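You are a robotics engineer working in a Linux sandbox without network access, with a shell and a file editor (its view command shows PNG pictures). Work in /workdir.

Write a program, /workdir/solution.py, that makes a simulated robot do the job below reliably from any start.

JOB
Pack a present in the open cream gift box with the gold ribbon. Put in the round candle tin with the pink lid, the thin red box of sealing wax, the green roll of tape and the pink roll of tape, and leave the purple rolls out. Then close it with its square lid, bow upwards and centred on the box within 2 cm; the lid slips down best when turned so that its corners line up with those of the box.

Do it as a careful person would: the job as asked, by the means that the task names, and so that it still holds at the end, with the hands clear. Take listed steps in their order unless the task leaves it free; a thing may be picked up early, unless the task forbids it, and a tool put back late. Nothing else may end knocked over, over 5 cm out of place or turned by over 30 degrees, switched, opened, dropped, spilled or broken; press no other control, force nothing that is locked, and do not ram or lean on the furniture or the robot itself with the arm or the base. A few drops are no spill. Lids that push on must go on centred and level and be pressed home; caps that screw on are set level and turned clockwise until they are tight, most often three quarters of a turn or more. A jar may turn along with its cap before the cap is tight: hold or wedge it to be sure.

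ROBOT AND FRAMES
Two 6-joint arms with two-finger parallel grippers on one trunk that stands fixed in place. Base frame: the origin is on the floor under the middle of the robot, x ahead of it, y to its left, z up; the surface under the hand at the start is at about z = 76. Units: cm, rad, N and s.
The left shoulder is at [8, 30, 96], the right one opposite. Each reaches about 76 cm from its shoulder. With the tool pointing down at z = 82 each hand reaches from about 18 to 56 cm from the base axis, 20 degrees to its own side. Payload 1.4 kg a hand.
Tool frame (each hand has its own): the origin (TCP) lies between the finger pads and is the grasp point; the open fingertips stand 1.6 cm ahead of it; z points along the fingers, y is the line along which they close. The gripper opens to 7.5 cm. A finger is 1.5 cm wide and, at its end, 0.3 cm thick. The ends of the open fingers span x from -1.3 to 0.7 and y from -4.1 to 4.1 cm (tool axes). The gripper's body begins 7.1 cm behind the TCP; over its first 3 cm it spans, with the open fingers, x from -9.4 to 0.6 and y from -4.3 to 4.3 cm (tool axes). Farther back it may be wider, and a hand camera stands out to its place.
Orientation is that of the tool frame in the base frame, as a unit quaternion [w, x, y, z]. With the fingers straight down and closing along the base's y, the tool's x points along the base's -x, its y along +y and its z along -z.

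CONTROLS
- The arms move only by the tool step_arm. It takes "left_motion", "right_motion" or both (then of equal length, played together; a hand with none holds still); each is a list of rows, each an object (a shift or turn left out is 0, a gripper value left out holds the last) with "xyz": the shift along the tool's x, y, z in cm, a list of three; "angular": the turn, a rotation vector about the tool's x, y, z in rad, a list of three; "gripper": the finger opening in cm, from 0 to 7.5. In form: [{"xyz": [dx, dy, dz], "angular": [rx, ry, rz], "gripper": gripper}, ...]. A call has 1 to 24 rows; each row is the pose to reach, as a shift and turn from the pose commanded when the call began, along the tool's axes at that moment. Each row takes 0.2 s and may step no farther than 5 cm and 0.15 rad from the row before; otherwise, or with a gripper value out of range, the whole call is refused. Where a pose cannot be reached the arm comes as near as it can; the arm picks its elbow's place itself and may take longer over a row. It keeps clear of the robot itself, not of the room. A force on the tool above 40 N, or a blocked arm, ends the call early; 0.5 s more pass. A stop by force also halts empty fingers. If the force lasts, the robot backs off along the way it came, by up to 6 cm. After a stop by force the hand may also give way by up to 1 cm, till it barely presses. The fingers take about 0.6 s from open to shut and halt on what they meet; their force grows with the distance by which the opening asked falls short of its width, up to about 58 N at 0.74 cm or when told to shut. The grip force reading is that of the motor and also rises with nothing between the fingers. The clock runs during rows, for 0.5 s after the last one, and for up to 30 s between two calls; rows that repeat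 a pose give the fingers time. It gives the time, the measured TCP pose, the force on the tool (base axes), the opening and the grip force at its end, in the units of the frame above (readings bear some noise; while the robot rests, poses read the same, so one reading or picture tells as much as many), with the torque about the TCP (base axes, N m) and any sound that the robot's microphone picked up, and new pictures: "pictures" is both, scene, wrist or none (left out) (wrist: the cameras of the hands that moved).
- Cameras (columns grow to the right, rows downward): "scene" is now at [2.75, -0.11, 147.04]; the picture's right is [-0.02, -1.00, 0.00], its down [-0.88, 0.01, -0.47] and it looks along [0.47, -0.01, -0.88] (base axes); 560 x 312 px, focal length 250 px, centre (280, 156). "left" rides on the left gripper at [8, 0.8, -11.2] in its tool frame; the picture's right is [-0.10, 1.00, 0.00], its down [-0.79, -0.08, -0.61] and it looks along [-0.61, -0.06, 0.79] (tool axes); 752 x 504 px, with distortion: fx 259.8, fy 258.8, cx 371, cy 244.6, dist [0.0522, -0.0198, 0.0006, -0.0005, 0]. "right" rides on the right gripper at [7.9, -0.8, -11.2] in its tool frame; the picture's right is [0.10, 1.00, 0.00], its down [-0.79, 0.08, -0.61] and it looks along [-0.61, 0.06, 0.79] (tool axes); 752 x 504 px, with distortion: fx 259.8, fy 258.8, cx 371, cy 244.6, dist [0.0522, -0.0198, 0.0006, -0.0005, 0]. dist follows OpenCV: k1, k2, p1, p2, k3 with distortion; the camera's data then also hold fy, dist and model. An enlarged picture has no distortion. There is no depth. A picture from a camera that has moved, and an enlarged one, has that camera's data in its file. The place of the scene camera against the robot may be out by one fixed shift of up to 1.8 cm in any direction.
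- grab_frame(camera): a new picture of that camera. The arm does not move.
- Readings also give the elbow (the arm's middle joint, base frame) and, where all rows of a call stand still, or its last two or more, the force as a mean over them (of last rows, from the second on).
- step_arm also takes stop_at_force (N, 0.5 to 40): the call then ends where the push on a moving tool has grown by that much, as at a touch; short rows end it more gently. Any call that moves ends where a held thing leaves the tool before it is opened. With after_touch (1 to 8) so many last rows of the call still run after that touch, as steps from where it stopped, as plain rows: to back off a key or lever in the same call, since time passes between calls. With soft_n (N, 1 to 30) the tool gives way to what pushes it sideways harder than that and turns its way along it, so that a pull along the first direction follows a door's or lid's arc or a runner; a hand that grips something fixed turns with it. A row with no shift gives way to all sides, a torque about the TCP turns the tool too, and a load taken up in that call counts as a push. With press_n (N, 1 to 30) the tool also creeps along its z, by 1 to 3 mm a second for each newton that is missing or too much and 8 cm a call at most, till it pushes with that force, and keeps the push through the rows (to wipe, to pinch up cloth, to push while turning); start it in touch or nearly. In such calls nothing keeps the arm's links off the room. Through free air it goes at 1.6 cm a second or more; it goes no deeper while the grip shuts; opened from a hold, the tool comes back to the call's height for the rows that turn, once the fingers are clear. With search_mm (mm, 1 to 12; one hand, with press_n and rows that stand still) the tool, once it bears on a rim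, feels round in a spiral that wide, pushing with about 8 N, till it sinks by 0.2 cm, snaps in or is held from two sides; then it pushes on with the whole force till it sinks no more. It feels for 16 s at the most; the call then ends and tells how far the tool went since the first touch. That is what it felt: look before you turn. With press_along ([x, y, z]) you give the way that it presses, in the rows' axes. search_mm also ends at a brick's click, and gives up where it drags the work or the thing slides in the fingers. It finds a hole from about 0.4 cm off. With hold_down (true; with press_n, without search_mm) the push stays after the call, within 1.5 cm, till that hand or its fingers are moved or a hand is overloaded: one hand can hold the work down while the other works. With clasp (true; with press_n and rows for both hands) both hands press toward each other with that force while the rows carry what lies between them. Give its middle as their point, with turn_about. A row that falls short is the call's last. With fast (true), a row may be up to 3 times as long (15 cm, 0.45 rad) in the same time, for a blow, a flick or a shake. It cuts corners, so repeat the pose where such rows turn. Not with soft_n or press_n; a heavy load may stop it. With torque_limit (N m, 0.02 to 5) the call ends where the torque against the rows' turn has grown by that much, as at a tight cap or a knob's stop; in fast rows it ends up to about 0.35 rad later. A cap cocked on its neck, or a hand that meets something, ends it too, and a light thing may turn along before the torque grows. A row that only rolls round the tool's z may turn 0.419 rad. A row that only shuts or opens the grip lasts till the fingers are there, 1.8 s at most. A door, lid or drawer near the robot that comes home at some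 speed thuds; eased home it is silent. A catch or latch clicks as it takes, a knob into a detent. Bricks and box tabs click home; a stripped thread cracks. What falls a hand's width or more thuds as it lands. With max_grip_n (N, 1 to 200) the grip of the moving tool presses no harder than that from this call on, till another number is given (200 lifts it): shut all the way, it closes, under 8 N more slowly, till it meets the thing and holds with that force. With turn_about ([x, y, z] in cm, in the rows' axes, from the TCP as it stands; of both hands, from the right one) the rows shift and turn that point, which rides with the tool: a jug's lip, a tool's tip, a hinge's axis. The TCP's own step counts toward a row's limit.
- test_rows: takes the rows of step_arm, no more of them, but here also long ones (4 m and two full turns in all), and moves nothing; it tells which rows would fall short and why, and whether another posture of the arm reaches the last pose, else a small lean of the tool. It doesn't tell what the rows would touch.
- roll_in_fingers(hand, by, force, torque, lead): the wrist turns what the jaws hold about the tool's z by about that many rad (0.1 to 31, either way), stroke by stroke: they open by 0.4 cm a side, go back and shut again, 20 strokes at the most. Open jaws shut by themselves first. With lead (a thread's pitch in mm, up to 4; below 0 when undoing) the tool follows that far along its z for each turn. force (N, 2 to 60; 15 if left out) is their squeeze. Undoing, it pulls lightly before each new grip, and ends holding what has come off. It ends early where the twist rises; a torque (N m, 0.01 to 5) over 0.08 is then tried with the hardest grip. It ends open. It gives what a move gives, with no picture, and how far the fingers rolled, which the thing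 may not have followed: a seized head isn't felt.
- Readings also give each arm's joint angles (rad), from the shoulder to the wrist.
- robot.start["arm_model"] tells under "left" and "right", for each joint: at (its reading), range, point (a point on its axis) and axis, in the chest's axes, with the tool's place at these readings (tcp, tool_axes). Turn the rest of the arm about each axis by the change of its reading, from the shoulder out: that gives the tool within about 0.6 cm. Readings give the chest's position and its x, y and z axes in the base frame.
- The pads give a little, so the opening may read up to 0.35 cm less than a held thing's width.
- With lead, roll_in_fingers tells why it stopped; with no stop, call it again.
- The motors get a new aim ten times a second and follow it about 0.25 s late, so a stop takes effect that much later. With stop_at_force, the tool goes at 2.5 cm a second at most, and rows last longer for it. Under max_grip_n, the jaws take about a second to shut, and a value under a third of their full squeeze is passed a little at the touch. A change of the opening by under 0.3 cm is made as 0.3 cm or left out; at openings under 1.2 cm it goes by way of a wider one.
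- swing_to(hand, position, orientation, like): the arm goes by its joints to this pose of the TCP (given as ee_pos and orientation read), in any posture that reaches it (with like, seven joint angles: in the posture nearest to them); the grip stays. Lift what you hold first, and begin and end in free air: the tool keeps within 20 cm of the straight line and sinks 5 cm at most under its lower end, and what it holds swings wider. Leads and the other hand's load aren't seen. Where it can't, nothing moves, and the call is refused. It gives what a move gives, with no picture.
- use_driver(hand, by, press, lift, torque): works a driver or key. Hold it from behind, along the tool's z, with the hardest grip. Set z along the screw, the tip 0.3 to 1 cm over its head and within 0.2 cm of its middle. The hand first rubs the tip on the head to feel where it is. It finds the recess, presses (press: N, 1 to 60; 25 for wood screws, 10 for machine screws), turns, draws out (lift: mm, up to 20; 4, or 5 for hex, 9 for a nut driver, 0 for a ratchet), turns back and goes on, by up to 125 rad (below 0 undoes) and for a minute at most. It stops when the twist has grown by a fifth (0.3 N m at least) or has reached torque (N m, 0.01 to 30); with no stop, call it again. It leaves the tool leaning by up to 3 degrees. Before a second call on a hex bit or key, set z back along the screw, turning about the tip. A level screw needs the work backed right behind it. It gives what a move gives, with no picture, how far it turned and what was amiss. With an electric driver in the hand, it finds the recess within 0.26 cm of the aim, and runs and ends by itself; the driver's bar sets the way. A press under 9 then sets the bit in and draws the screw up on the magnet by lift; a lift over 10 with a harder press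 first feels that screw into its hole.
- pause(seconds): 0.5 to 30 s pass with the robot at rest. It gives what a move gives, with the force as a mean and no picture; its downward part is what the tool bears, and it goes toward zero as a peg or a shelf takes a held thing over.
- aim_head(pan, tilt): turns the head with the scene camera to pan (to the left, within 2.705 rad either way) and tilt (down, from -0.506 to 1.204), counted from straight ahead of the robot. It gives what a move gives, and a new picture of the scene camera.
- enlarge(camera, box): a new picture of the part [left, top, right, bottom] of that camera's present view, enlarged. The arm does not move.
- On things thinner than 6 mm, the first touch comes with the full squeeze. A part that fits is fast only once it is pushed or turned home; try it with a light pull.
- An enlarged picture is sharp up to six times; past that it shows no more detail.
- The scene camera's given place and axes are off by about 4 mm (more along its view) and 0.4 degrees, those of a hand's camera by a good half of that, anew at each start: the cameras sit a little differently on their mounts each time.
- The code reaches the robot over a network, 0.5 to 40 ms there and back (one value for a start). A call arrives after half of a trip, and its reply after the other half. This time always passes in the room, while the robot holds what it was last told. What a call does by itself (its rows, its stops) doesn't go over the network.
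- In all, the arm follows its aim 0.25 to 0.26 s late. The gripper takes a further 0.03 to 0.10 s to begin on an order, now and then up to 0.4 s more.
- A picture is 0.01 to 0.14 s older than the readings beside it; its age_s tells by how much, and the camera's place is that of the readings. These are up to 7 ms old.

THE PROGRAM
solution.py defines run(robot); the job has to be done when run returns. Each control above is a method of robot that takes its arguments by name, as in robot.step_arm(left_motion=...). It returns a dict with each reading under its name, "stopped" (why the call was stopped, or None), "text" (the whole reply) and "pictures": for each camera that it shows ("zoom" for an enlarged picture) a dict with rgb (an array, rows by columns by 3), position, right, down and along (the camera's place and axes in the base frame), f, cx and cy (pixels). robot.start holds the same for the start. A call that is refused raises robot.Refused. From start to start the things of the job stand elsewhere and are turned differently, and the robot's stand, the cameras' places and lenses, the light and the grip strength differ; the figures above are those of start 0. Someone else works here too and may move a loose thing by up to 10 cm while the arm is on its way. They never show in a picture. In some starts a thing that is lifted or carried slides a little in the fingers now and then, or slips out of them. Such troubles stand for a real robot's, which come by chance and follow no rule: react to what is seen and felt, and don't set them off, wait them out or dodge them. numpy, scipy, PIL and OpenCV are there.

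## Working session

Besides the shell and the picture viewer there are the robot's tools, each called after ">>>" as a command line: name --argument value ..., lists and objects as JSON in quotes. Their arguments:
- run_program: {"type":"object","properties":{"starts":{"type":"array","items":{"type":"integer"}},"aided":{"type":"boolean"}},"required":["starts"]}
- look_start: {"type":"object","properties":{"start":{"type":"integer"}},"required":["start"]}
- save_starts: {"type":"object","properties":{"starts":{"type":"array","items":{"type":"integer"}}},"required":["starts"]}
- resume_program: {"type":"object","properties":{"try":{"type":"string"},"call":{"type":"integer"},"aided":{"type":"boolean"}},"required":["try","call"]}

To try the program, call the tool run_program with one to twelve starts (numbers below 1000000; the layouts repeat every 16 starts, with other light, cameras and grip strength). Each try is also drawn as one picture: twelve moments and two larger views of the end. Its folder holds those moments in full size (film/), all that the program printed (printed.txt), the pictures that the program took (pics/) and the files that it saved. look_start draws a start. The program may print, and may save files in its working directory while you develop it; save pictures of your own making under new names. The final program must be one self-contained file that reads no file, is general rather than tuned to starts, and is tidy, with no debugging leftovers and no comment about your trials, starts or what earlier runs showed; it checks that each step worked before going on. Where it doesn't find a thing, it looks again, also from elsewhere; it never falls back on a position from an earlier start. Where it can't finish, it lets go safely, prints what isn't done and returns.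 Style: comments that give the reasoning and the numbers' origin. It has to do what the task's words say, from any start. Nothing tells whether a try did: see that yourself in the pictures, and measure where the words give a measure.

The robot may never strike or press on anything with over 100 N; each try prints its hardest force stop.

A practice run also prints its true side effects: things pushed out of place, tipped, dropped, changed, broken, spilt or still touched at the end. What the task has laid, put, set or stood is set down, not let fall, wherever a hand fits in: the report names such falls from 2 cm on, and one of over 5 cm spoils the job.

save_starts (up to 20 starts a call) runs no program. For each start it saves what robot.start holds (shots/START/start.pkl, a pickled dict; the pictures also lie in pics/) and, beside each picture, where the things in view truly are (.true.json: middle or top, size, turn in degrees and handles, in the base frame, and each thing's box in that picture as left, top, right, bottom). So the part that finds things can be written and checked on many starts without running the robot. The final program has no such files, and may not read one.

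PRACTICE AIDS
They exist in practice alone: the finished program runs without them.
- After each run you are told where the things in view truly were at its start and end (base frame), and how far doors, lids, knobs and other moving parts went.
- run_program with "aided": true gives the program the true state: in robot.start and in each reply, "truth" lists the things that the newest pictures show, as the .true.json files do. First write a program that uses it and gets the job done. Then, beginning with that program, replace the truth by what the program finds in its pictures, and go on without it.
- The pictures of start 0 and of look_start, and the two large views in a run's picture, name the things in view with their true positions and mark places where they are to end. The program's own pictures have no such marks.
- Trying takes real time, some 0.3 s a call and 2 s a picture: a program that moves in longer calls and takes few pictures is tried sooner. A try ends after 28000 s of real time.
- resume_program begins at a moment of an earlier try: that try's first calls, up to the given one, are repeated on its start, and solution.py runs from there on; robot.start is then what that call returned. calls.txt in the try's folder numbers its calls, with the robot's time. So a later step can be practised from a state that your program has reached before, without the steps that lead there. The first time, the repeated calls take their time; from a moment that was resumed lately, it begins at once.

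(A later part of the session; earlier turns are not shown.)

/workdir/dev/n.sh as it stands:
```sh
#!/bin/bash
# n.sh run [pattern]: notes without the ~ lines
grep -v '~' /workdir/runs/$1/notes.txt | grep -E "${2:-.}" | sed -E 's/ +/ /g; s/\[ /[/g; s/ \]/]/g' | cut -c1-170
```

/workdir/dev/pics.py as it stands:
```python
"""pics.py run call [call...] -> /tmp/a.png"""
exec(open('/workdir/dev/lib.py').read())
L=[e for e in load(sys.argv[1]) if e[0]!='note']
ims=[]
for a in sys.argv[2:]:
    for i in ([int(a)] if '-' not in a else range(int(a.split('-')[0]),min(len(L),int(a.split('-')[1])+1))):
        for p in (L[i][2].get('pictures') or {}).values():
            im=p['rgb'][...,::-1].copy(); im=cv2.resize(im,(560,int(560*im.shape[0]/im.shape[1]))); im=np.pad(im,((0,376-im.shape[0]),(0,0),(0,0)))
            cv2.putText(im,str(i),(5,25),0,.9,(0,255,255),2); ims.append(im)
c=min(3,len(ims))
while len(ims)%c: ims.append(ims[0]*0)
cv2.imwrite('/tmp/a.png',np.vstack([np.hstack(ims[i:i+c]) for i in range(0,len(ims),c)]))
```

```bash
cd /workdir && dev/n.sh 011_start0; tail -7 runs/011_start0/notes.txt; python3 dev/pics.py 011_start0 32-80
```

```text
[10] rise [77.04 77.21]
[16] survey gift box [49.3 2.42] 0.24 [1.]
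[16] survey lid [42.91 -18.39] 20.88 [1.]
[16] survey candle tin [55.96 19.68] 0. [0.96]
[16] survey sealing wax [38.93 18.31] 151.31 [1.]
[16] survey pink tape [36.33 -5.31] -0. [0.67]
[18] cal [0.98 1.03 -0.7] [-3.23 1.16 -0.37] 4.89 [0.99 1. 0.43 1. 1.] [0.8 0.24 0.58 1. 0.4]
[20] cal [0.23 0.15 0.] [-0.56 -0.1 -0.05] 1.6 [1. 1. 0. 0.12 0.94] [0.79 0.25 1. 0.3 1.]
[22] cal [0.14 0.47 -0.19] [0.13 0.17 0.03] 2.68 [0.99 0.93 0.38 0. 0.87] [0.94 0.93 0.81 0. 1.]
[24] cal [0.04 0.06 -0.17] [0.34 0.06 0.11] 1.97 [0.96 0.73 0. 0.55 0.81] [1. 0.76 1. 1. 1.]
[26] cal [0.06 -0.15 -0.02] [-0.18 -0.04 -0.04] 1.63 [0.94 0.98 0.67 1. 0.96] [0.83 0.45 0.9 1. 0.54]
[26] seat [0. 0.07 0.37] [0.75 0.33 0.65 4.02 3.56 0.61 -13.6 9.58 6.34 -0.15 0.5 0.01 177.87 185.3 -24.26 -0.09 -0.46 0.1]
[29] cal [0.86 1.57 -0.01] [1.42 -1.2 0.12] 1.3 [0.94 0.91 1. 1. 1.] [0.84 0.88 1. 0.36 1.]
[31] cal [0.17 0.14 -0.11] [-0.03 -0.1 0.14] 0.98 [0.97 0.99 1. 1. 0.93] [0.85 0.79 0.67 1. 0.85]
[33] cal [0.08 -0.03 -0.] [0.3 0.06 -0.05] 0.78 [0.77 0.29 1. 1. 0.81] [0.75 0.46 0.56 0.39 1.]
[35] cal [-0.1 0.13 -0.04] [-0. 0.09 -0.05] 0.6 [0.82 0.9 0.98 1. 1.] [0.88 1. 1. 0.32 1.]
[37] cal [-0.05 -0.09 0.03] [-0.1 0.04 -0.17] 1.37 [0.84 0.89 1. 1. 1.] [0.81 0.41 0.73 0.27 1.]
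[37] seat [0.02 0. -0.02] [-0.14 0.32 0.33 -0.98 3.08 -0.62 -24.22 15.88 -29.76 0.2 0.06 0. 27.89 112.75 -22.3 0.25 -0.15 -0.15]
[37] PACK candle tin left 40. 0.01
[39] spot candle tin [55.65 19.94 76.03] [-0.31 0.25 0.03] 0.4 [0.9] [1.]
[40] settle 0 [0.01 -0.03 0.08] [-0.3 0.22 -0.07]
[41] spot candle tin [55.59 20. 76.] [-0.06 0.06 -0.02] 0.09 [0.77] [1.]
[46] settle 5 [0.01 0.01 -0.] [-0.09 0.16 0.01]
[47] settle 0 [0.08 0.09 0.11] [0.18 0.22 -0.03]
[48] spot candle tin [55.92 19.78 75.98] [0.34 -0.21 -0.03] 0.4 [0.65] [0.96]
[49] shut candle tin 6.57 15.7
[51] hold [0.03 -0.02 -0.18] [-1.12 -0.57 0.92] [0.91] [0.71] 6.57
[51] plan 0.05 [2.14 -2.15 1.14] [-1.37 -0.42 10.26]
[53] hold [-0.11 -0.02 0.16] [-0.86 1.55 0.74] [0.83] [0.73] 6.57
[53] spot gift box [49.11 2.13 75.99] [-0.19 -0.29 -0.01] 0.4 [0.86] [0.58]
[55] settle 1 [0.16 -0.08 -0.04] [-0.04 -0.18 -0.26]
[56] hold [-0.11 -0.02 0.18] [0.05 -0.14 -0.05] [0.75] [0.75] 6.57
[56] spot gift box [49.21 2.26 76.05] [0.1 0.13 0.06] 0.2 [0.8] [0.42]
[58] settle 1 [0.08 -0.07 0.09] [-0.15 -0.26 0.18]
[60] settle 1 [0. -0.03 -0.02] [0.12 -0.02 0.05]
[64] settle 3 [-0.13 0.02 -0.19] [0.06 0.17 -0.19]
[65] settle 0 [-0.05 0.06 0.05] [-0.23 0.19 0.19]
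[65] release [2.08 -2.1 1.19] 6.57
[71] PACK sealing wax left 30. 0.25
[73] spot sealing wax [38.93 18.44 75.92] [0. 0.13 -0.08] 0.14 [1.] [1.]
[74] settle 0 [-0.11 0.04 -0.08] [-0.16 0.16 0.35]
[75] spot sealing wax [38.88 18.37 75.9] [-0.05 -0.06 -0.02] 0.08 [0.98] [1.]
[76] settle 1 [-0.05 -0.02 -0.08] [0.16 0.11 0.09]
[79] settle 2 [-0.09 -0.01 -0.08] [0.1 0.1 -0.18]
[80]     ~sight sealing wax [36.6  18.11 75.99] 150.82 [0.47] [0.77] None
[80]     ~sight sealing wax [43.18 16.57 76.  ] 150.86 [0.38] [0.78] None
[80]     ~sight sealing wax [42.02 20.77 75.99] 60.52 [0.34] [0.97] None
[80]     ~sight sealing wax [39.11 19.17 76.  ] 162.65 [0.34] [0.68] None
[80]     ~sight sealing wax [36.6  18.11 75.99] 150.82 [0.47] [0.77] None
[80]     ~sight sealing wax [43.18 16.57 76.  ] 150.86 [0.38] [0.78] None
[80]     ~sight sealing wax [42.02 20.77 75.99] 60.52 [0.34] [0.97] None
```

View /tmp/a.png

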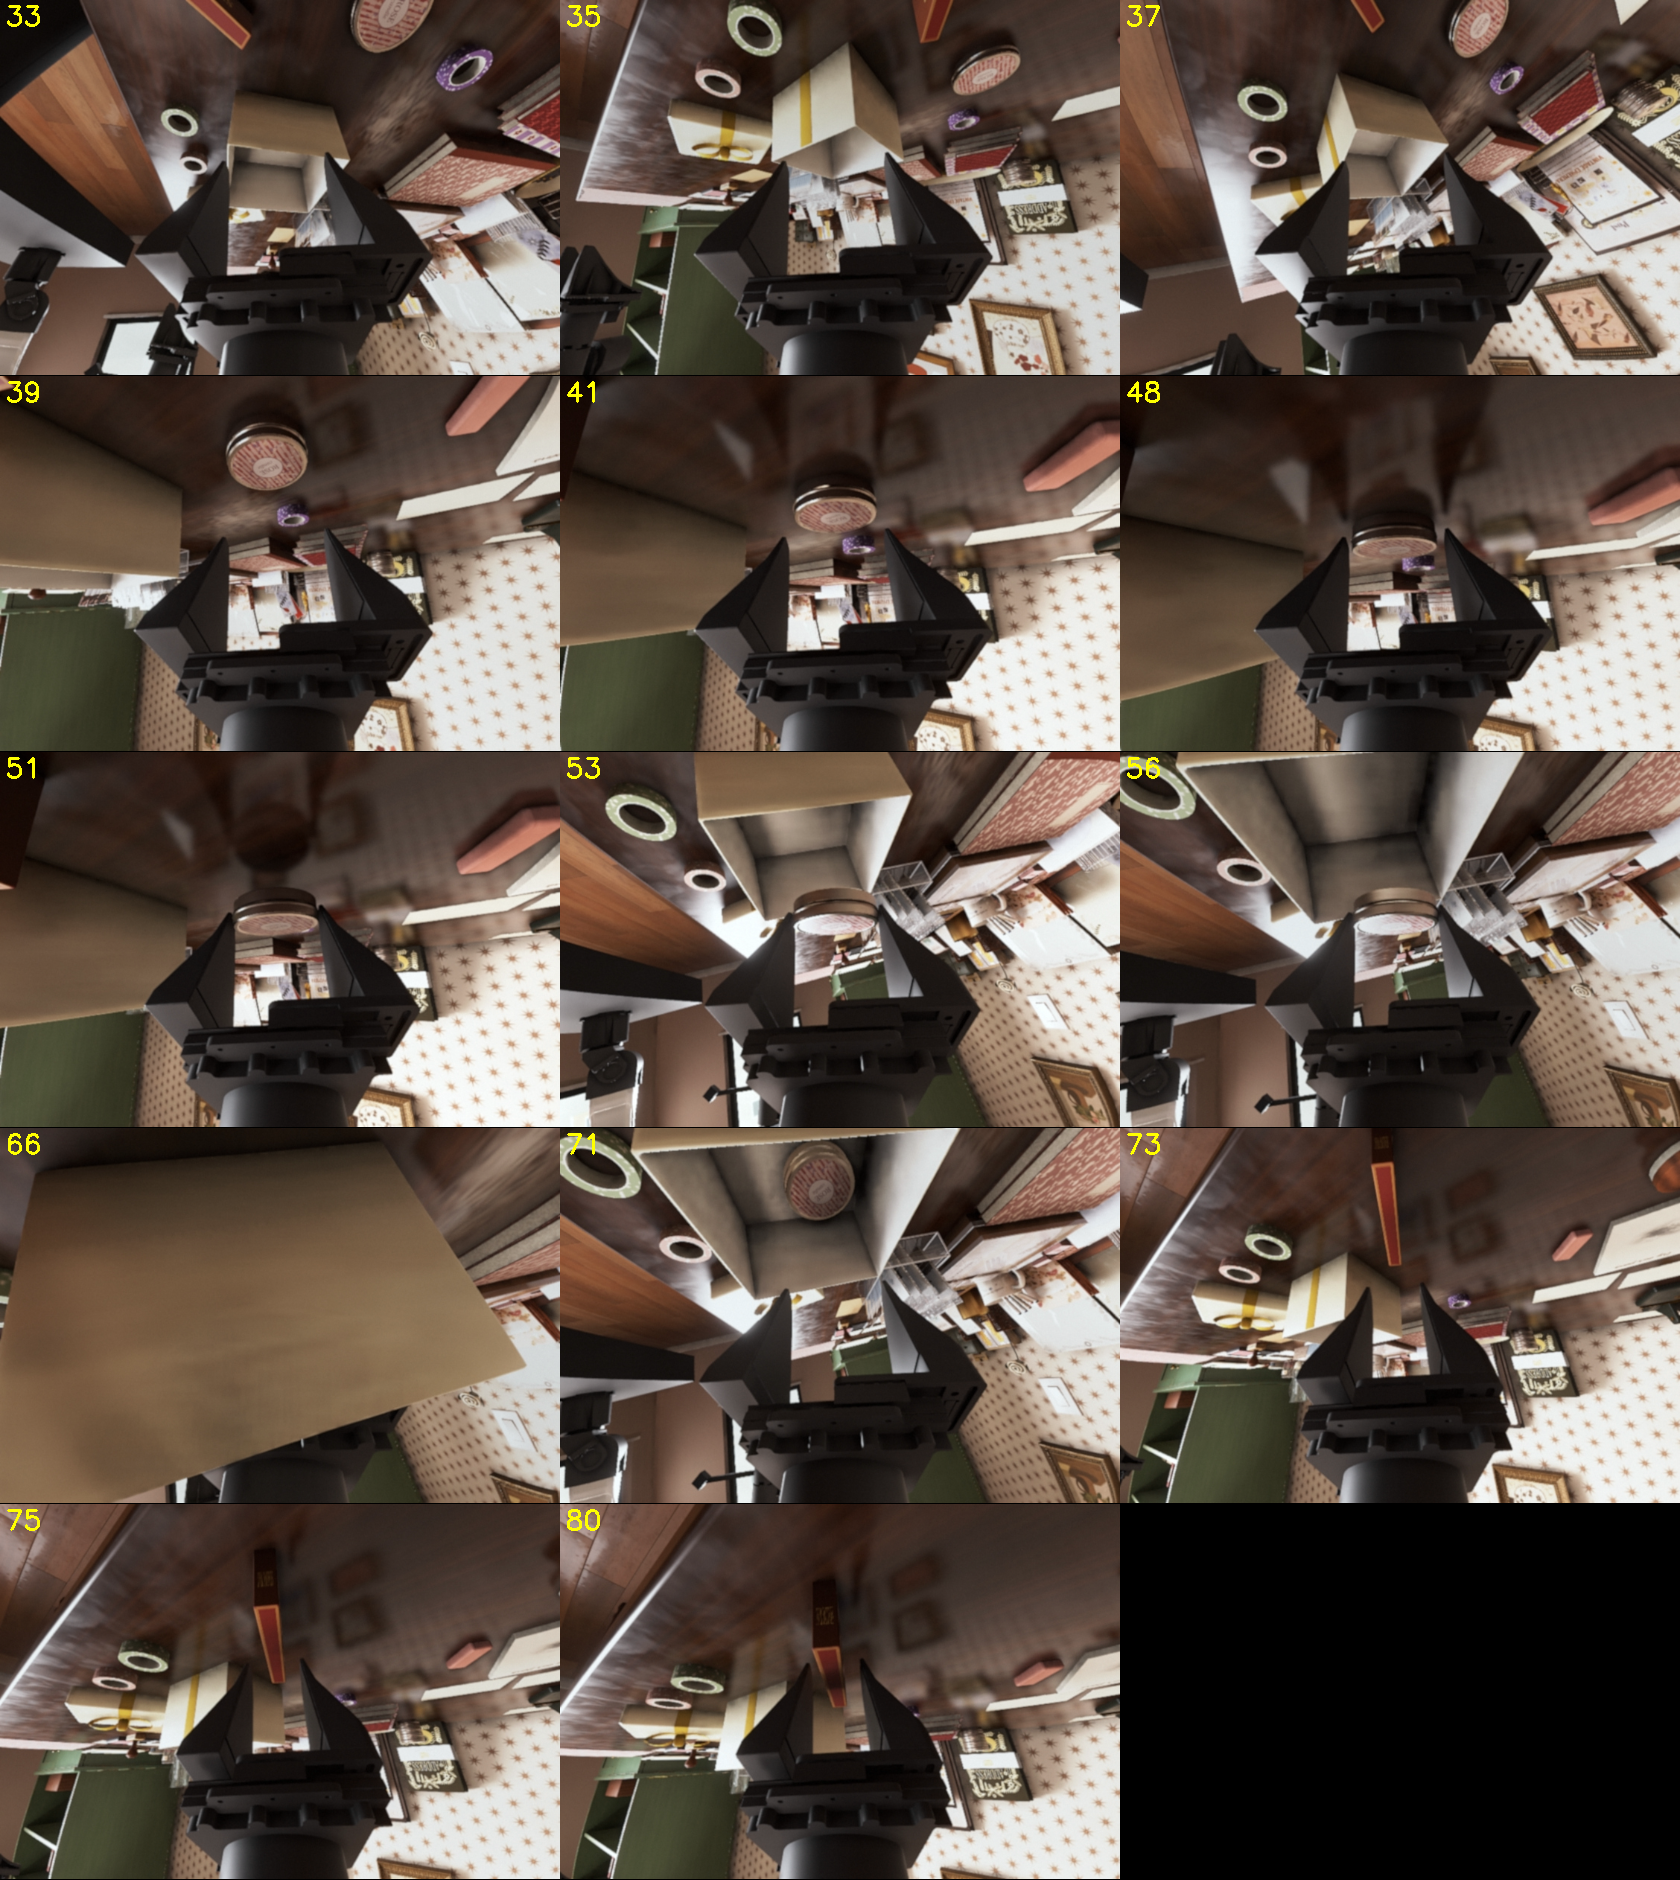

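```bash
cd /workdir && ls && wc -l src/*.py && cat dev/build.sh && cat src/00_head.py src/10_geometry.py src/20_things.py
```

```text
__pycache__
dev
pics
runs
shots
solution.py
src
start0
tab.py
    4 src/00_head.py
  135 src/10_geometry.py
  115 src/20_things.py
  203 src/30_vision.py
   91 src/40_gripper.py
  189 src/50_hand.py
  144 src/60_plan.py
  130 src/70_world.py
  241 src/80_job.py
 1252 total
#!/bin/bash
# build.sh [experiment files]: dev build with logging
cd /workdir; cat src/*.py "$@" dev/spy.py > solution.py; python3 -m py_compile solution.py
"""Pack a present."""
import cv2
import numpy as np
from scipy.spatial.transform import Rotation


# ---------------------------------------------------------------------------
# Geometry. A pose is a 4 x 4 matrix; lengths are in cm, angles in rad.
# ---------------------------------------------------------------------------

X, Y, Z = np.eye(3)
DOWN = np.diag([-1.0, 1.0, -1.0])  # tool axes, fingers down, camera toward the robot


def turn(vector):
    return Rotation.from_rotvec(vector).as_matrix()


def pose(rotation=np.eye(3), position=(0, 0, 0)):
    rotation, position = np.asarray(rotation), np.asarray(position)
    T = np.zeros(np.broadcast_shapes(rotation.shape[:-2], position.shape[:-1]) + (4, 4))
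    T[..., :3, :3], T[..., :3, 3], T[..., 3, 3] = rotation, position, 1
    return T


def inv(T):
    return pose(T[:3, :3].T, -T[:3, :3].T @ T[:3, 3])


def carry(T, points):
    """Points moved by one pose, or by each of a stack of poses."""
    if T.ndim == 3:
        return points @ T[:, :3, :3].swapaxes(1, 2) + T[:, None, :3, 3]
    return np.asarray(points, float) @ T[:3, :3].T + T[:3, 3]


def shifted(T, shift):
    return pose(T[..., :3, :3], T[..., :3, 3] + shift)


def nudge(step, pivot):
    """The rigid motion that turns by step[3:] about pivot and shifts by step[:3]."""
    R = turn(step[3:])
    return pose(R, pivot - R @ pivot + step[:3])


def difference(A, B):
    """The shift and turn, in base axes, that take pose B to pose A."""
    return np.r_[A[:3, 3] - B[:3, 3], Rotation.from_matrix(A[:3, :3] @ B[:3, :3].T).as_rotvec()]


def between(A, B, share):
    return nudge(share * difference(B, A), A[:3, 3]) @ A


def upright(x, y, z, yaw=0.0):
    return pose(turn(yaw * Z), (x, y, z))


def yaw_of(T):
    return float(np.arctan2(T[1, 0], T[0, 0]))


def lean_of(T):
    return float(np.arccos(np.clip(T[2, 2], -1, 1)))


def wrap(angle, period=2 * np.pi):
    return (angle + period / 2) % period - period / 2


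def tool_axes(heading, tilt, roll=0.0):
    """Fingers leaning by tilt from straight down toward heading, and by roll to their side."""
    return turn(heading * Z) @ turn(roll * X) @ turn(-tilt * Y) @ DOWN


class Chain:
    """One arm's kinematics: a yaw joint, three parallel pitch joints and a two-axis wrist."""

    def __init__(self, start, side):
        model = start["arm_model"][side]
        chest = pose(np.transpose(start["chest axes"]), start["chest position"])
        real = np.linalg.norm(model["axis"], axis=1) > 0.5  # one listed joint is a dummy
        self.zero = np.array(model["at"])[real]
        self.limits = np.array(model["range"])[real]
        self.points = carry(chest, np.array(model["point"])[real])
        axes = np.array(model["axis"])[real] @ chest[:3, :3].T
        self.axes = axes / np.linalg.norm(axes, axis=1)[:, None]
        tool = Rotation.from_matrix(np.transpose(model["tool_axes"])).as_matrix()
        self.tool = chest @ pose(tool, model["tcp"])
        # Take as reference the posture whose last axis lies in the arm's plane:
        # from there the wrist's three turns are plain Euler angles.
        pitch, yaw, roll = self.axes[3:]
        angle = -np.arctan((roll @ pitch) / (np.cross(yaw, roll) @ pitch))
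        square = nudge(np.r_[0, 0, 0, angle * yaw], self.points[4])
        self.zero[4] += angle
        self.tool = square @ self.tool
        self.points[5], self.axes[5] = carry(square, self.points[5]), square[:3, :3] @ roll
        self.wrist = self.points[5] + self.axes[5] * ((self.points[4] - self.points[5]) @ self.axes[5])
        self.base = self.points[0]

    def forward(self, q):
        T = np.eye(4)
        for angle, axis, point in zip(q - self.zero, self.axes, self.points):
            T = T @ nudge(np.r_[0, 0, 0, angle * axis], point)
        return T @ self.tool

    def inverse(self, T):
        """Joint angles (elbow up) for one pose or a stack, and the reach left over in cm."""
        stack = T.reshape(-1, 4, 4) @ inv(self.tool)
        pitch, yaw, roll = self.axes[3:]
        ahead = np.cross(pitch, Z)

        def planar(points):  # place in the arm's plane, as a complex number
            return (points - self.base) @ ahead + 1j * points[..., 2]

        wrist = stack[:, :3, :3] @ self.wrist + stack[:, :3, 3] - self.base
        azimuth = np.arctan2(wrist @ pitch, wrist @ ahead)
        frame = np.c_[pitch, yaw, np.cross(pitch, yaw)]
        rest = frame.T @ turn(-azimuth[:, None] * Z) @ stack[:, :3, :3] @ frame
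        total = np.arctan2(-rest[:, 1, 2], rest[:, 2, 2])
        side = np.arcsin(np.clip(rest[:, 0, 2], -1, 1))
        spin = np.arctan2(-rest[:, 0, 1], rest[:, 0, 0]) * np.sign(roll @ frame[:, 2])
        shoulder, elbow, hinge = planar(self.points[1:4])
        upper, fore = elbow - shoulder, hinge - elbow
        span = (np.hypot(wrist[:, 0], wrist[:, 1]) + 1j * (wrist[:, 2] + self.base[2])
                - (planar(self.wrist) - hinge) * np.exp(-1j * total) - shoulder)
        a, b, c = abs(upper), abs(fore), np.abs(span)
        bend = np.arccos(np.clip((c * c - a * a - b * b) / (2 * a * b), -1, 1))
        first = np.angle(upper * (a + b * np.exp(-1j * bend)) / span)
        second = bend - np.angle(upper / fore)
        q = self.zero + np.c_[azimuth * self.axes[0, 2], first, second,
                              total - first - second, side, spin]
        spare = a + b - c
        return (q, spare) if T.ndim == 3 else (q[0], spare[0])

    def margin(self, q):
        """How far the joint nearest to one of its ends is from it."""
        return np.minimum(q - self.limits[:, 0], self.limits[:, 1] - q).min(axis=-1)


# ---------------------------------------------------------------------------
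# The things. Each has its origin in the middle of its underside. Sizes were
# measured in calibrated pictures and are good to about half a millimetre.
# ---------------------------------------------------------------------------

DESK = 76.0
BOX_HALF, BOX_HEIGHT, BOX_WALL, BOX_FLOOR = 6.54, 9.7, 0.17, 0.2
LID_HALF, LID_HEIGHT, LID_ROUNDING, RIBBON_HALF, KNOT_TOP = 6.96, 3.08, 0.35, 0.87, 5.2
LID_DEPTH = 2.85  # how far the lid slips down over the box
TIN_RADIUS, TIN_HEIGHT = 3.35, 1.8
TAPE_RADIUS, TAPE_BORE, TAPE_HEIGHT = 2.2, 1.36, 1.52
WAX_THICK, WAX_LONG, WAX_WIDE = 1.44, 10.84, 4.62
SIDES = np.array([X, Y, -X, -Y])


def edge(start, end, bright, spacing=0.5, trim=0.3):
    """Samples of a straight edge: rows of point, tangent and the way to its brighter side."""
    length = np.linalg.norm(end - start)
    tangent = (end - start) / length
    at = np.linspace(trim, length - trim, max(2, int(length / spacing)))[:, None]
    return np.c_[start + at * tangent, np.tile(np.r_[tangent, bright], (len(at), 1))]


def circle(radius, height, outward, count):
    angle = np.arange(count) * 2 * np.pi / count
    spoke = np.c_[np.cos(angle), np.sin(angle), 0 * angle]
    return np.c_[radius * spoke + height * Z, np.cross(Z, spoke), outward * spoke]


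def box_outline(eye):
    """The box's silhouette, and the near rims, which are brighter than the shaded inside."""
    h, top, edges = BOX_HALF, BOX_HEIGHT * Z, []
    for n, t in zip(SIDES, np.roll(SIDES, -1, 0)):
        faces_eye = eye @ n > h
        if faces_eye:
            inner = (h - BOX_WALL) * n + top
            edges += [edge(inner - h * t, inner + h * t, n), edge(h * (n - t), h * (n + t), Z)]
        else:
            edges.append(edge(h * (n - t) + top, h * (n + t) + top, -n))
        if faces_eye != (eye @ t > h):
            edges.append(edge(h * (n + t), h * (n + t) + top, -t if faces_eye else -n))
    return np.vstack(edges)


def lid_outline(eye):
    """The lid's silhouette and the ribbon, which runs along its y; the bow's loops lie along x."""
    h, r, edges = LID_HALF, LID_ROUNDING, []
    for n, t in zip(SIDES, np.roll(SIDES, -1, 0)):
        if eye @ n > h:
            middle, inward = h * n, Z
        else:  # the line of sight grazes the rounded upper edge
            core = (h - r) * n + (LID_HEIGHT - r) * Z
            inward = (eye - core) @ n * Z - (eye - core) @ Z * n
            inward /= np.linalg.norm(inward)
            middle = core - r * inward
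        edges.append(edge(middle - h * t, middle + h * t, inward, trim=0.7))
    for n in (X, -X):
        for t in (Y, -Y):
            foot = RIBBON_HALF * n + LID_HEIGHT * Z
            edges.append(edge(foot + 2.5 * t, foot + (h - r) * t, n))
    return np.vstack(edges)


def tin_outline(eye):
    """The bright metal ring round the label, just inside the lid's rolled edge."""
    return circle(TIN_RADIUS - 0.1, TIN_HEIGHT - 0.08, -1, 48)


def tape_outline(eye):
    return np.vstack([circle(TAPE_RADIUS, TAPE_HEIGHT, -1, 32), circle(TAPE_BORE, TAPE_HEIGHT, 1, 20)])


def wax_outline(width, height):
    """The upper face of the wax box, whose length is along x: its gold border from outside."""
    half = np.array([WAX_LONG, width, 0]) / 2
    edges = [edge(half * (n - t) + height * Z, half * (n + t) + height * Z, -n, spacing)
             for n, t, spacing in zip(SIDES, np.roll(SIDES, -1, 0), [0.2, 0.5] * 2)]
    return lambda eye: np.vstack(edges)


def gap(out, up):
    """Signed distance from a prism, given those from its sides and from its top."""
    return np.where((out > 0) & (up > 0), np.hypot(out, up), np.maximum(out, up))


class Shape:
    """half: half the length and width; period: the turn after which it looks the same (0: round)."""

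    def __init__(self, outline, half, height, period):
        self.outline, self.half, self.height, self.period = outline, np.array(half), height, period
        if period:
            foot = np.vstack([np.linspace(n - t, n + t, 6)[:-1] * [*half, 0]
                              for n, t in zip(SIDES, np.roll(SIDES, -1, 0))])
        else:
            foot = circle(half[0], 0, 1, 16)[:, :3]
        self.hull = np.vstack([foot, foot + height * Z])

    def outside(self, points):
        """Signed distance from the footprint to points given in the shape's own frame."""
        if self.period:
            return gap(np.abs(points[..., 0]) - self.half[0], np.abs(points[..., 1]) - self.half[1])
        return np.hypot(points[..., 0], points[..., 1]) - self.half[0]

    def distance(self, points):
        return gap(self.outside(points), points[..., 2] - self.height)


BOX = Shape(box_outline, [BOX_HALF] * 2, BOX_HEIGHT, np.pi / 2)
LID = Shape(lid_outline, [LID_HALF] * 2, LID_HEIGHT, np.pi)
TIN = Shape(tin_outline, [TIN_RADIUS] * 2, TIN_HEIGHT, 0)
TAPE = Shape(tape_outline, [TAPE_RADIUS] * 2, TAPE_HEIGHT, 0)
WAX = Shape(wax_outline(WAX_THICK, WAX_WIDE), [WAX_LONG / 2, WAX_THICK / 2], WAX_WIDE, np.pi)
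WAX_FLAT = Shape(wax_outline(WAX_WIDE, WAX_THICK), [WAX_LONG / 2, WAX_WIDE / 2], WAX_THICK, np.pi)
```

```bash
cd /workdir && cat src/30_vision.py src/40_gripper.py
```

```text
# ---------------------------------------------------------------------------
# Seeing: search a picture for a shape's outline, then fit the outline closely.
# ---------------------------------------------------------------------------

class View:
    """A picture with its camera. `pose` is the best guess of where that camera is."""

    def __init__(self, picture):
        self.picture, self.rgb = picture, picture["rgb"]
        axes = np.c_[picture["right"], picture["down"], picture["along"]]
        self.given = pose(Rotation.from_matrix(axes).as_matrix(), picture["position"])
        self.pose, self.pivot = self.given, self.given[:3, 3]
        self.focal = np.array([picture["f"], picture.get("fy", picture["f"])])
        self.centre = np.array([picture["cx"], picture["cy"]]) - 0.5  # in array indices
        self.lens = picture.get("dist")
        self.tone = cv2.GaussianBlur(self.rgb.astype(np.float32).mean(2) / 255, (0, 0), 0.7)
        self.clear = np.ones(self.tone.shape, np.uint8)  # 0 where the robot hides the view
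        # How far a thing found on the desk may be from where the search put it.
        self.on_desk = np.array([1.0, 1.0, 0.15, 0.004, 0.004, 0.2])

    def project(self, points, camera=None):
        local = carry(inv(self.pose if camera is None else camera), points)
        depth = np.maximum(local[..., 2], 0.3)
        x, y = local[..., 0] / depth, local[..., 1] / depth
        if self.lens is not None:
            k1, k2, p1, p2, k3 = self.lens
            r2 = np.minimum(x * x + y * y, 3.2)  # the polynomial folds back outside the picture
            k = 1 + k1 * r2 + k2 * r2 ** 2 + k3 * r2 ** 3
            x, y = (x * k + 2 * p1 * x * y + p2 * (r2 + 2 * x * x),
                    y * k + p1 * (r2 + 2 * y * y) + 2 * p2 * x * y)
        pixels = np.stack([x, y], -1) * self.focal + self.centre
        pixels[local[..., 2] < 0.3] = -1e4
        return np.clip(pixels, -1e4, 1e4)

    @staticmethod
    def sample(image, pixels, border=cv2.BORDER_REPLICATE):
        grid = pixels.astype(np.float32)
        values = cv2.remap(image, grid if grid.ndim == 3 else grid[None], None,
                           cv2.INTER_LINEAR, borderMode=border)
        return values if grid.ndim == 3 else values[0]

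    def shows(self, pixels):
        return self.sample(self.clear, pixels, cv2.BORDER_CONSTANT) > 0

    def hide(self, points):
        """Mask the convex solid with these corners, and 3 pixels round it."""
        points = np.vstack([points, (points[:, None] + points[None]).reshape(-1, 3) / 2])
        pixels = self.project(points)
        pixels = pixels[np.abs(pixels).max(1) < 9e3]
        if len(pixels) > 2:
            hull = cv2.convexHull(np.round(pixels).astype(np.int32))
            cv2.fillConvexPoly(self.clear, hull, 0)
            cv2.polylines(self.clear, [hull], True, 0, 7)

    def colour(self, points, camera=None):
        """The median colour at those of the points that are in view, or None."""
        pixels = self.project(points, camera)
        pixels = pixels[self.shows(pixels)]
        return np.median(self.sample(self.rgb, pixels), 0) if len(pixels) > 2 else None


def outline_of(shape, T, eye):
    rows = shape.outline(carry(inv(T), eye))
    return carry(T, rows[:, :3]), rows[:, 3:6] @ T[:3, :3].T, rows[:, 6:] @ T[:3, :3].T


def across(project, points, tangents, brighter):
    """Where edge samples fall under a projection, and the unit normals to their brighter side."""
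    at = project(points)
    along = project(points + 0.05 * tangents) - at
    normals = np.c_[-along[:, 1], along[:, 0]]
    normals /= np.linalg.norm(normals, axis=1)[:, None] + 1e-9
    flip = ((project(points + 0.05 * brighter) - at) * normals).sum(1) < 0
    return at, np.where(flip[:, None], -normals, normals)


def search(view, shape, low, high, floor, count=5):
    """The likeliest upright poses of a shape that stands at height `floor` between two corners.

    The picture is warped onto the plane of the shape's top, where its outline keeps its size.
    Lower edges still shift with the viewing angle, so the outline is made anew for each tile.
    """
    cell = 0.3 if shape.half.min() > 5 else 0.15
    tile, ways, height, eye = round(4.5 / cell) * 2, 16, floor + shape.height, view.pose[:3, 3]
    if eye[2] < height + 1:
        return []
    border = int((np.hypot(*shape.half) + 10) / cell) if shape is BOX or shape is LID else int(6 / cell)
    tiles = np.ceil((np.asarray(high) - low) / cell / tile).astype(int)
    origin = (np.asarray(low) + high) / 2 - (tiles * tile / 2 + border) * cell
    gx, gy = np.meshgrid(*(origin[k] + cell * np.arange(tiles[k] * tile + 2 * border) for k in (0, 1)))
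    pixels = view.project(np.dstack([gx, gy, np.full_like(gx, height)]))
    visible = cv2.erode(view.shows(pixels).astype(np.uint8), None).astype(np.float32)
    tone = cv2.GaussianBlur(np.log(view.sample(view.tone, pixels) + 0.1), (0, 0), 0.6)
    dx, dy = (cv2.Sobel(tone, cv2.CV_32F, *order) / 4 for order in ((1, 0), (0, 1)))
    response = []
    for angle in np.arange(ways) * 2 * np.pi / ways:
        c, s = np.float32(np.cos(angle)), np.float32(np.sin(angle))
        step = np.maximum(dx * c + dy * s - np.abs(dx * s - dy * c), 0)
        response.append(cv2.blur(cv2.dilate(np.tanh(step / 0.2) * visible, None), (3, 3)))
    windows = np.lib.stride_tricks.sliding_window_view(np.array(response + [visible]), (tile, tile), (1, 2))

    def on_plane(points):
        drop = np.maximum(eye[2] - points[:, 2:], 0.5)
        return (eye[:2] + (points[:, :2] - eye[:2]) * (eye[2] - height) / drop - origin) / cell

    # Between two tried turns the shape's far end moves by about three cells.
    turns = max(1, round(shape.period * shape.half.max() / cell / 3))
    found = []
    for i, j in np.ndindex(*tiles):
        corner = border + tile * np.array([i, j])
        middle = origin + (corner + tile // 2) * cell
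        if not windows[-1, corner[1], corner[0]].any():
            continue
        for yaw in np.arange(turns) * shape.period / turns:
            at, normals = across(on_plane, *outline_of(shape, upright(*middle, floor, yaw), eye))
            at = np.round(at).astype(int) - tile // 2
            u, v = np.clip(at, 0, np.array(windows.shape[2:0:-1]) - 1).T
            way = np.round(np.arctan2(normals[:, 1], normals[:, 0]) / (2 * np.pi) * ways).astype(int) % ways
            score = windows[way, v, u].sum(0) / np.maximum(windows[-1, v, u].sum(0), 0.6 * len(u))
            row, column = np.unravel_index(score.argmax(), score.shape)
            found.append((score[row, column], *(origin + (corner + (column, row)) * cell), yaw))
    best = []
    for score, x, y, yaw in sorted(found, reverse=True):
        if score < 0.25 or len(best) == count:
            break
        if all(np.hypot(x - T[0, 3], y - T[1, 3]) > 2
               or shape.period and abs(wrap(yaw - yaw_of(T), shape.period)) > 0.3 for T in best):
            best.append(upright(x, y, floor, yaw))
    return best


class Fit:
    """Moves a camera and some things until the things' outlines lie on edges in the picture.

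    `things` lists (shape, pose, spread); a spread is how far (3 shifts, 3 turns) the pose may
    be off. The camera's `doubt` is the covariance of such a step about the view's pivot, and
    `camera` a pose to start from. `reach` is how far, in cm, edges are looked for at first.
    """

    def __init__(self, view, things, doubt=None, camera=None, reach=0.5):
        self.view, self.things, self.pivot = view, things, view.pivot
        self.prior = np.diag(1 / np.concatenate([np.full(6, 1e-5)] + [t[2] for t in things]) ** 2)
        if doubt is not None:
            self.prior[:6, :6] = np.linalg.inv(doubt)
        self.step = np.zeros(len(self.prior))
        if camera is not None:
            self.step[:6] = difference(camera @ inv(view.pose) @ pose(position=self.pivot),
                                       pose(position=self.pivot))
        self.update()
        reach *= view.focal[0] / np.linalg.norm(things[0][1][:3, 3] - view.pose[:3, 3])
        for pixels in [reach * 0.6 ** k for k in range(8) if reach * 0.6 ** k > 3.5] + [3, 3]:
            self.improve(pixels)

    def update(self):
        self.camera = nudge(self.step[:6], self.pivot) @ self.view.pose
        self.poses = [nudge(step, T[:3, 3]) @ T
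                      for (_, T, _), step in zip(self.things, self.step[6:].reshape(-1, 6))]

    def improve(self, reach):
        view = self.view
        outlines = [outline_of(t[0], T, self.camera[:3, 3]) for t, T in zip(self.things, self.poses)]
        owner = np.concatenate([np.full(len(o[0]), k) for k, o in enumerate(outlines)])
        points, tangents, brighter = map(np.vstack, zip(*outlines))
        at, normals = across(lambda p: view.project(p, self.camera), points, tangents, brighter)
        shown = view.shows(at)
        # Candidate edges: peaks of the step in brightness along each normal, to a fraction of a pixel.
        offsets = np.arange(-reach, reach + 0.01, 0.5)
        line = at[:, None] + offsets[:, None] * normals[:, None]
        ahead, behind = (view.sample(view.tone, line + s * normals[:, None]) for s in (1, -1))
        rise = (ahead - behind) * view.shows(line) * shown[:, None]
        before, here, after = rise[:, :-2], rise[:, 1:-1], rise[:, 2:]
        contrast = here / ((ahead + behind)[:, 1:-1] / 2 + 0.1)
        strength = np.tanh(contrast / 0.3) * ((here > before) & (here >= after) & (contrast > 0.04))
        peak = offsets[1:-1] + 0.25 * np.clip(
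            (before - after) / np.minimum(before - 2 * here + after, -1e-6), -1, 1)
        # How each sample moves along its normal with each unknown.
        slope = np.stack([((view.project(points + 0.02 * axis, self.camera) - at) * normals).sum(1) / 0.02
                          for axis in np.eye(3)], 1) * shown[:, None]
        J = np.zeros((len(at), len(self.step)))
        J[:, :6] = -np.c_[slope, np.cross(points - self.pivot - self.step[:3], slope)]
        for k, T in enumerate(self.poses):
            own = owner == k
            J[own, 6 + 6 * k:12 + 6 * k] = np.c_[slope[own], np.cross(points[own] - T[:3, 3], slope[own])]
        # Reweighted least squares, the tolerance shrinking so that stray edges drop out.
        change, rows = np.zeros(len(self.step)), np.arange(len(at))
        for width in np.maximum(np.repeat([0.6, 0.45, 0.33, 0.25, 0.2], 2) * reach, 1.0):
            miss = peak - (J @ change)[:, None]
            liking = strength * np.exp(-0.5 * (miss / width) ** 2)
            pick = liking.argmax(1)
            weight = liking[rows, pick] / (2 * width) ** 2  # neighbours err alike: count each as a quarter
            information = J.T @ (J * weight[:, None]) + self.prior
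            change = np.linalg.solve(information, J.T @ (weight * peak[rows, pick]) - self.prior @ self.step)
        self.step = self.step + change
        self.update()
        self.covariance = np.linalg.inv(information)
        held = (np.abs(miss[rows, pick]) < 1.5) & (strength[rows, pick] > 0.2)
        self.pixels, self.held = at[shown], held[shown]
        # For each thing: the share of its outline in view, and the share of that which lies on edges.
        self.shown = np.array([shown[owner == k].mean() for k in range(len(self.things))])
        self.support = np.array([held[owner == k].mean() for k in range(len(self.things))])
        self.support /= np.maximum(self.shown, 1e-6)


# ---------------------------------------------------------------------------
# The gripper's shape in tool axes, measured in side views of it.
# ---------------------------------------------------------------------------

OPEN = 7.5
# A finger is a wedge both ways: at each z, how far back (-x) it reaches and how thick it is.
FINGER_Z = np.array([1.6, 1.0, 0.0, -1.0, -2.0, -3.0, -4.0, -4.8, -5.4, -7.0])
FINGER_BACK = np.array([-0.5, -1.1, -1.95, -2.8, -3.7, -4.6, -5.8, -7.2, -9.4, -9.4])
FINGER_THICK = np.array([0.25, 0.3, 0.5, 0.7, 1.05, 1.47, 1.9, 2.25, 2.4, 2.4])
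FINGER_FRONT = 0.65
# Blocks as (lowest corner, highest corner): the rail, the motor and the wrist behind it.
BODY = [((-9.4, -4.3, -9.0), (0.65, 4.3, -6.3)), ((-7.3, -2.9, -20.0), (-1.5, 2.9, -9.0))]
# The camera on its rod, as balls (x, y, z, radius) that cover it on either hand.
CAMERA = np.array([(x, 0, -11.5, 0.7) for x in np.arange(-1.5, 6.1, 0.75)]
                  + [(7.6, y, -11.7, 1.6) for y in (-0.8, 0.8)])


def corners(low, high):
    return np.array(np.meshgrid(*zip(low, high)), float).reshape(3, -1).T


def finger_section(z, opening, side):
    back, thick = (np.interp(-z, -FINGER_Z, table) for table in (FINGER_BACK, FINGER_THICK))
    return np.array([(x, side * (opening / 2 + y), z) for x in (FINGER_FRONT, back) for y in (0, thick)])


def skin(low, high, spacing):
    """Points on the faces of a block."""
    steps = [np.linspace(a, b, 2 + int((b - a) / spacing)) for a, b in zip(low, high)]
    grid = np.array(np.meshgrid(*steps)).reshape(3, -1).T
    return grid[(np.isclose(grid, low) | np.isclose(grid, high)).any(1)]


def gripper_cloud(opening):
    """Points on the fingers, the rail and the motor, for checks of clearance."""
    points = [skin(*BODY[0], 2.5), [(-4.4, 0, -18) + p for p in circle(2.9, 0, 1, 8)[:, :3]],
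              [(-4.4, 0, -12) + p for p in circle(2.9, 0, 1, 8)[:, :3]]]
    for side in (1, -1):
        for z in np.r_[np.linspace(1.6, -5.4, 11), -7]:
            section = finger_section(z, opening, side)
            points += [section, np.linspace(section[1], section[3], 2 + int(-section[3, 0] / 2.2))[1:-1]]
    return np.vstack(points)


def hide_gripper(view, tool, opening):
    for side in (1, -1):
        for z0, z1 in zip(FINGER_Z[:-1], FINGER_Z[1:]):
            view.hide(carry(tool, np.vstack([finger_section(z, opening, side) for z in (z0, z1)])))
    for low, high in BODY:
        view.hide(carry(tool, corners(low, high)))


def finger_silhouette():
    """Points and tangents along the open fingers as the hand's camera sees them.

    The visible back edge is the chamfer's, a little ahead of FINGER_BACK.
    """
    levels = [1.6, 1, 0, -1, -2, -3, -4]
    back = [(x, 3.75, z) for x, z in zip([-0.41, -0.96, -1.83, -2.46, -3.09, -3.72], levels)]
    outer = [(0.6, 3.75 + y, z) for y, z in zip([0.17, 0.29, 0.5, 0.67, 1.05, 1.47, 1.89], levels)]
    rows = [edge(np.array(a), np.array(b), Z, 0.2, 0.1)
            for line in (back, outer) for a, b in zip(line, line[1:])]
    rows = np.vstack(rows + [edge(np.array([0.6, 3.8, 1.4]), np.array([0.6, 3.95, 1.4]), Z, 0.03, 0)])
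    rows = np.vstack([rows, rows * np.tile([1, -1, 1], 3)])
    return rows[:, :3], rows[:, 3:6]


def camera_seat(views, mount):
    """How far the camera sits from its nominal mount, from the open fingers in several pictures.

    The fingers stand still in the picture while the background changes, so their edges add up.
    """
    points, tangents = finger_silhouette()
    offsets = np.arange(-16, 16.01, 0.25)
    colours = [cv2.GaussianBlur(view.rgb.astype(np.float32), (0, 0), 0.8) for view in views]
    seat = np.zeros(3)
    for span in (0.7, 0.14):
        def project(p):
            return views[0].project(p, shifted(mount, seat))
        at, normals = across(project, points, tangents, tangents)
        line = at[:, None] + offsets[:, None] * normals[:, None]
        contrast = sum(np.log1p(np.linalg.norm(View.sample(image, line + normals[:, None])
                                               - View.sample(image, line - normals[:, None]), axis=2) / 8)
                       for image in colours)
        slope = np.stack([((project(points + 0.02 * a) - at) * normals).sum(1) / 0.02 for a in np.eye(3)])
        trials = np.stack(np.meshgrid(*[np.linspace(-span, span, 17)] * 3), -1).reshape(-1, 3)
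        index = np.clip(np.round((16 - trials @ slope) * 4).astype(int), 0, len(offsets) - 1)
        seat = seat + trials[contrast[np.arange(len(at)), index].mean(1).argmax()]
    return seat
```

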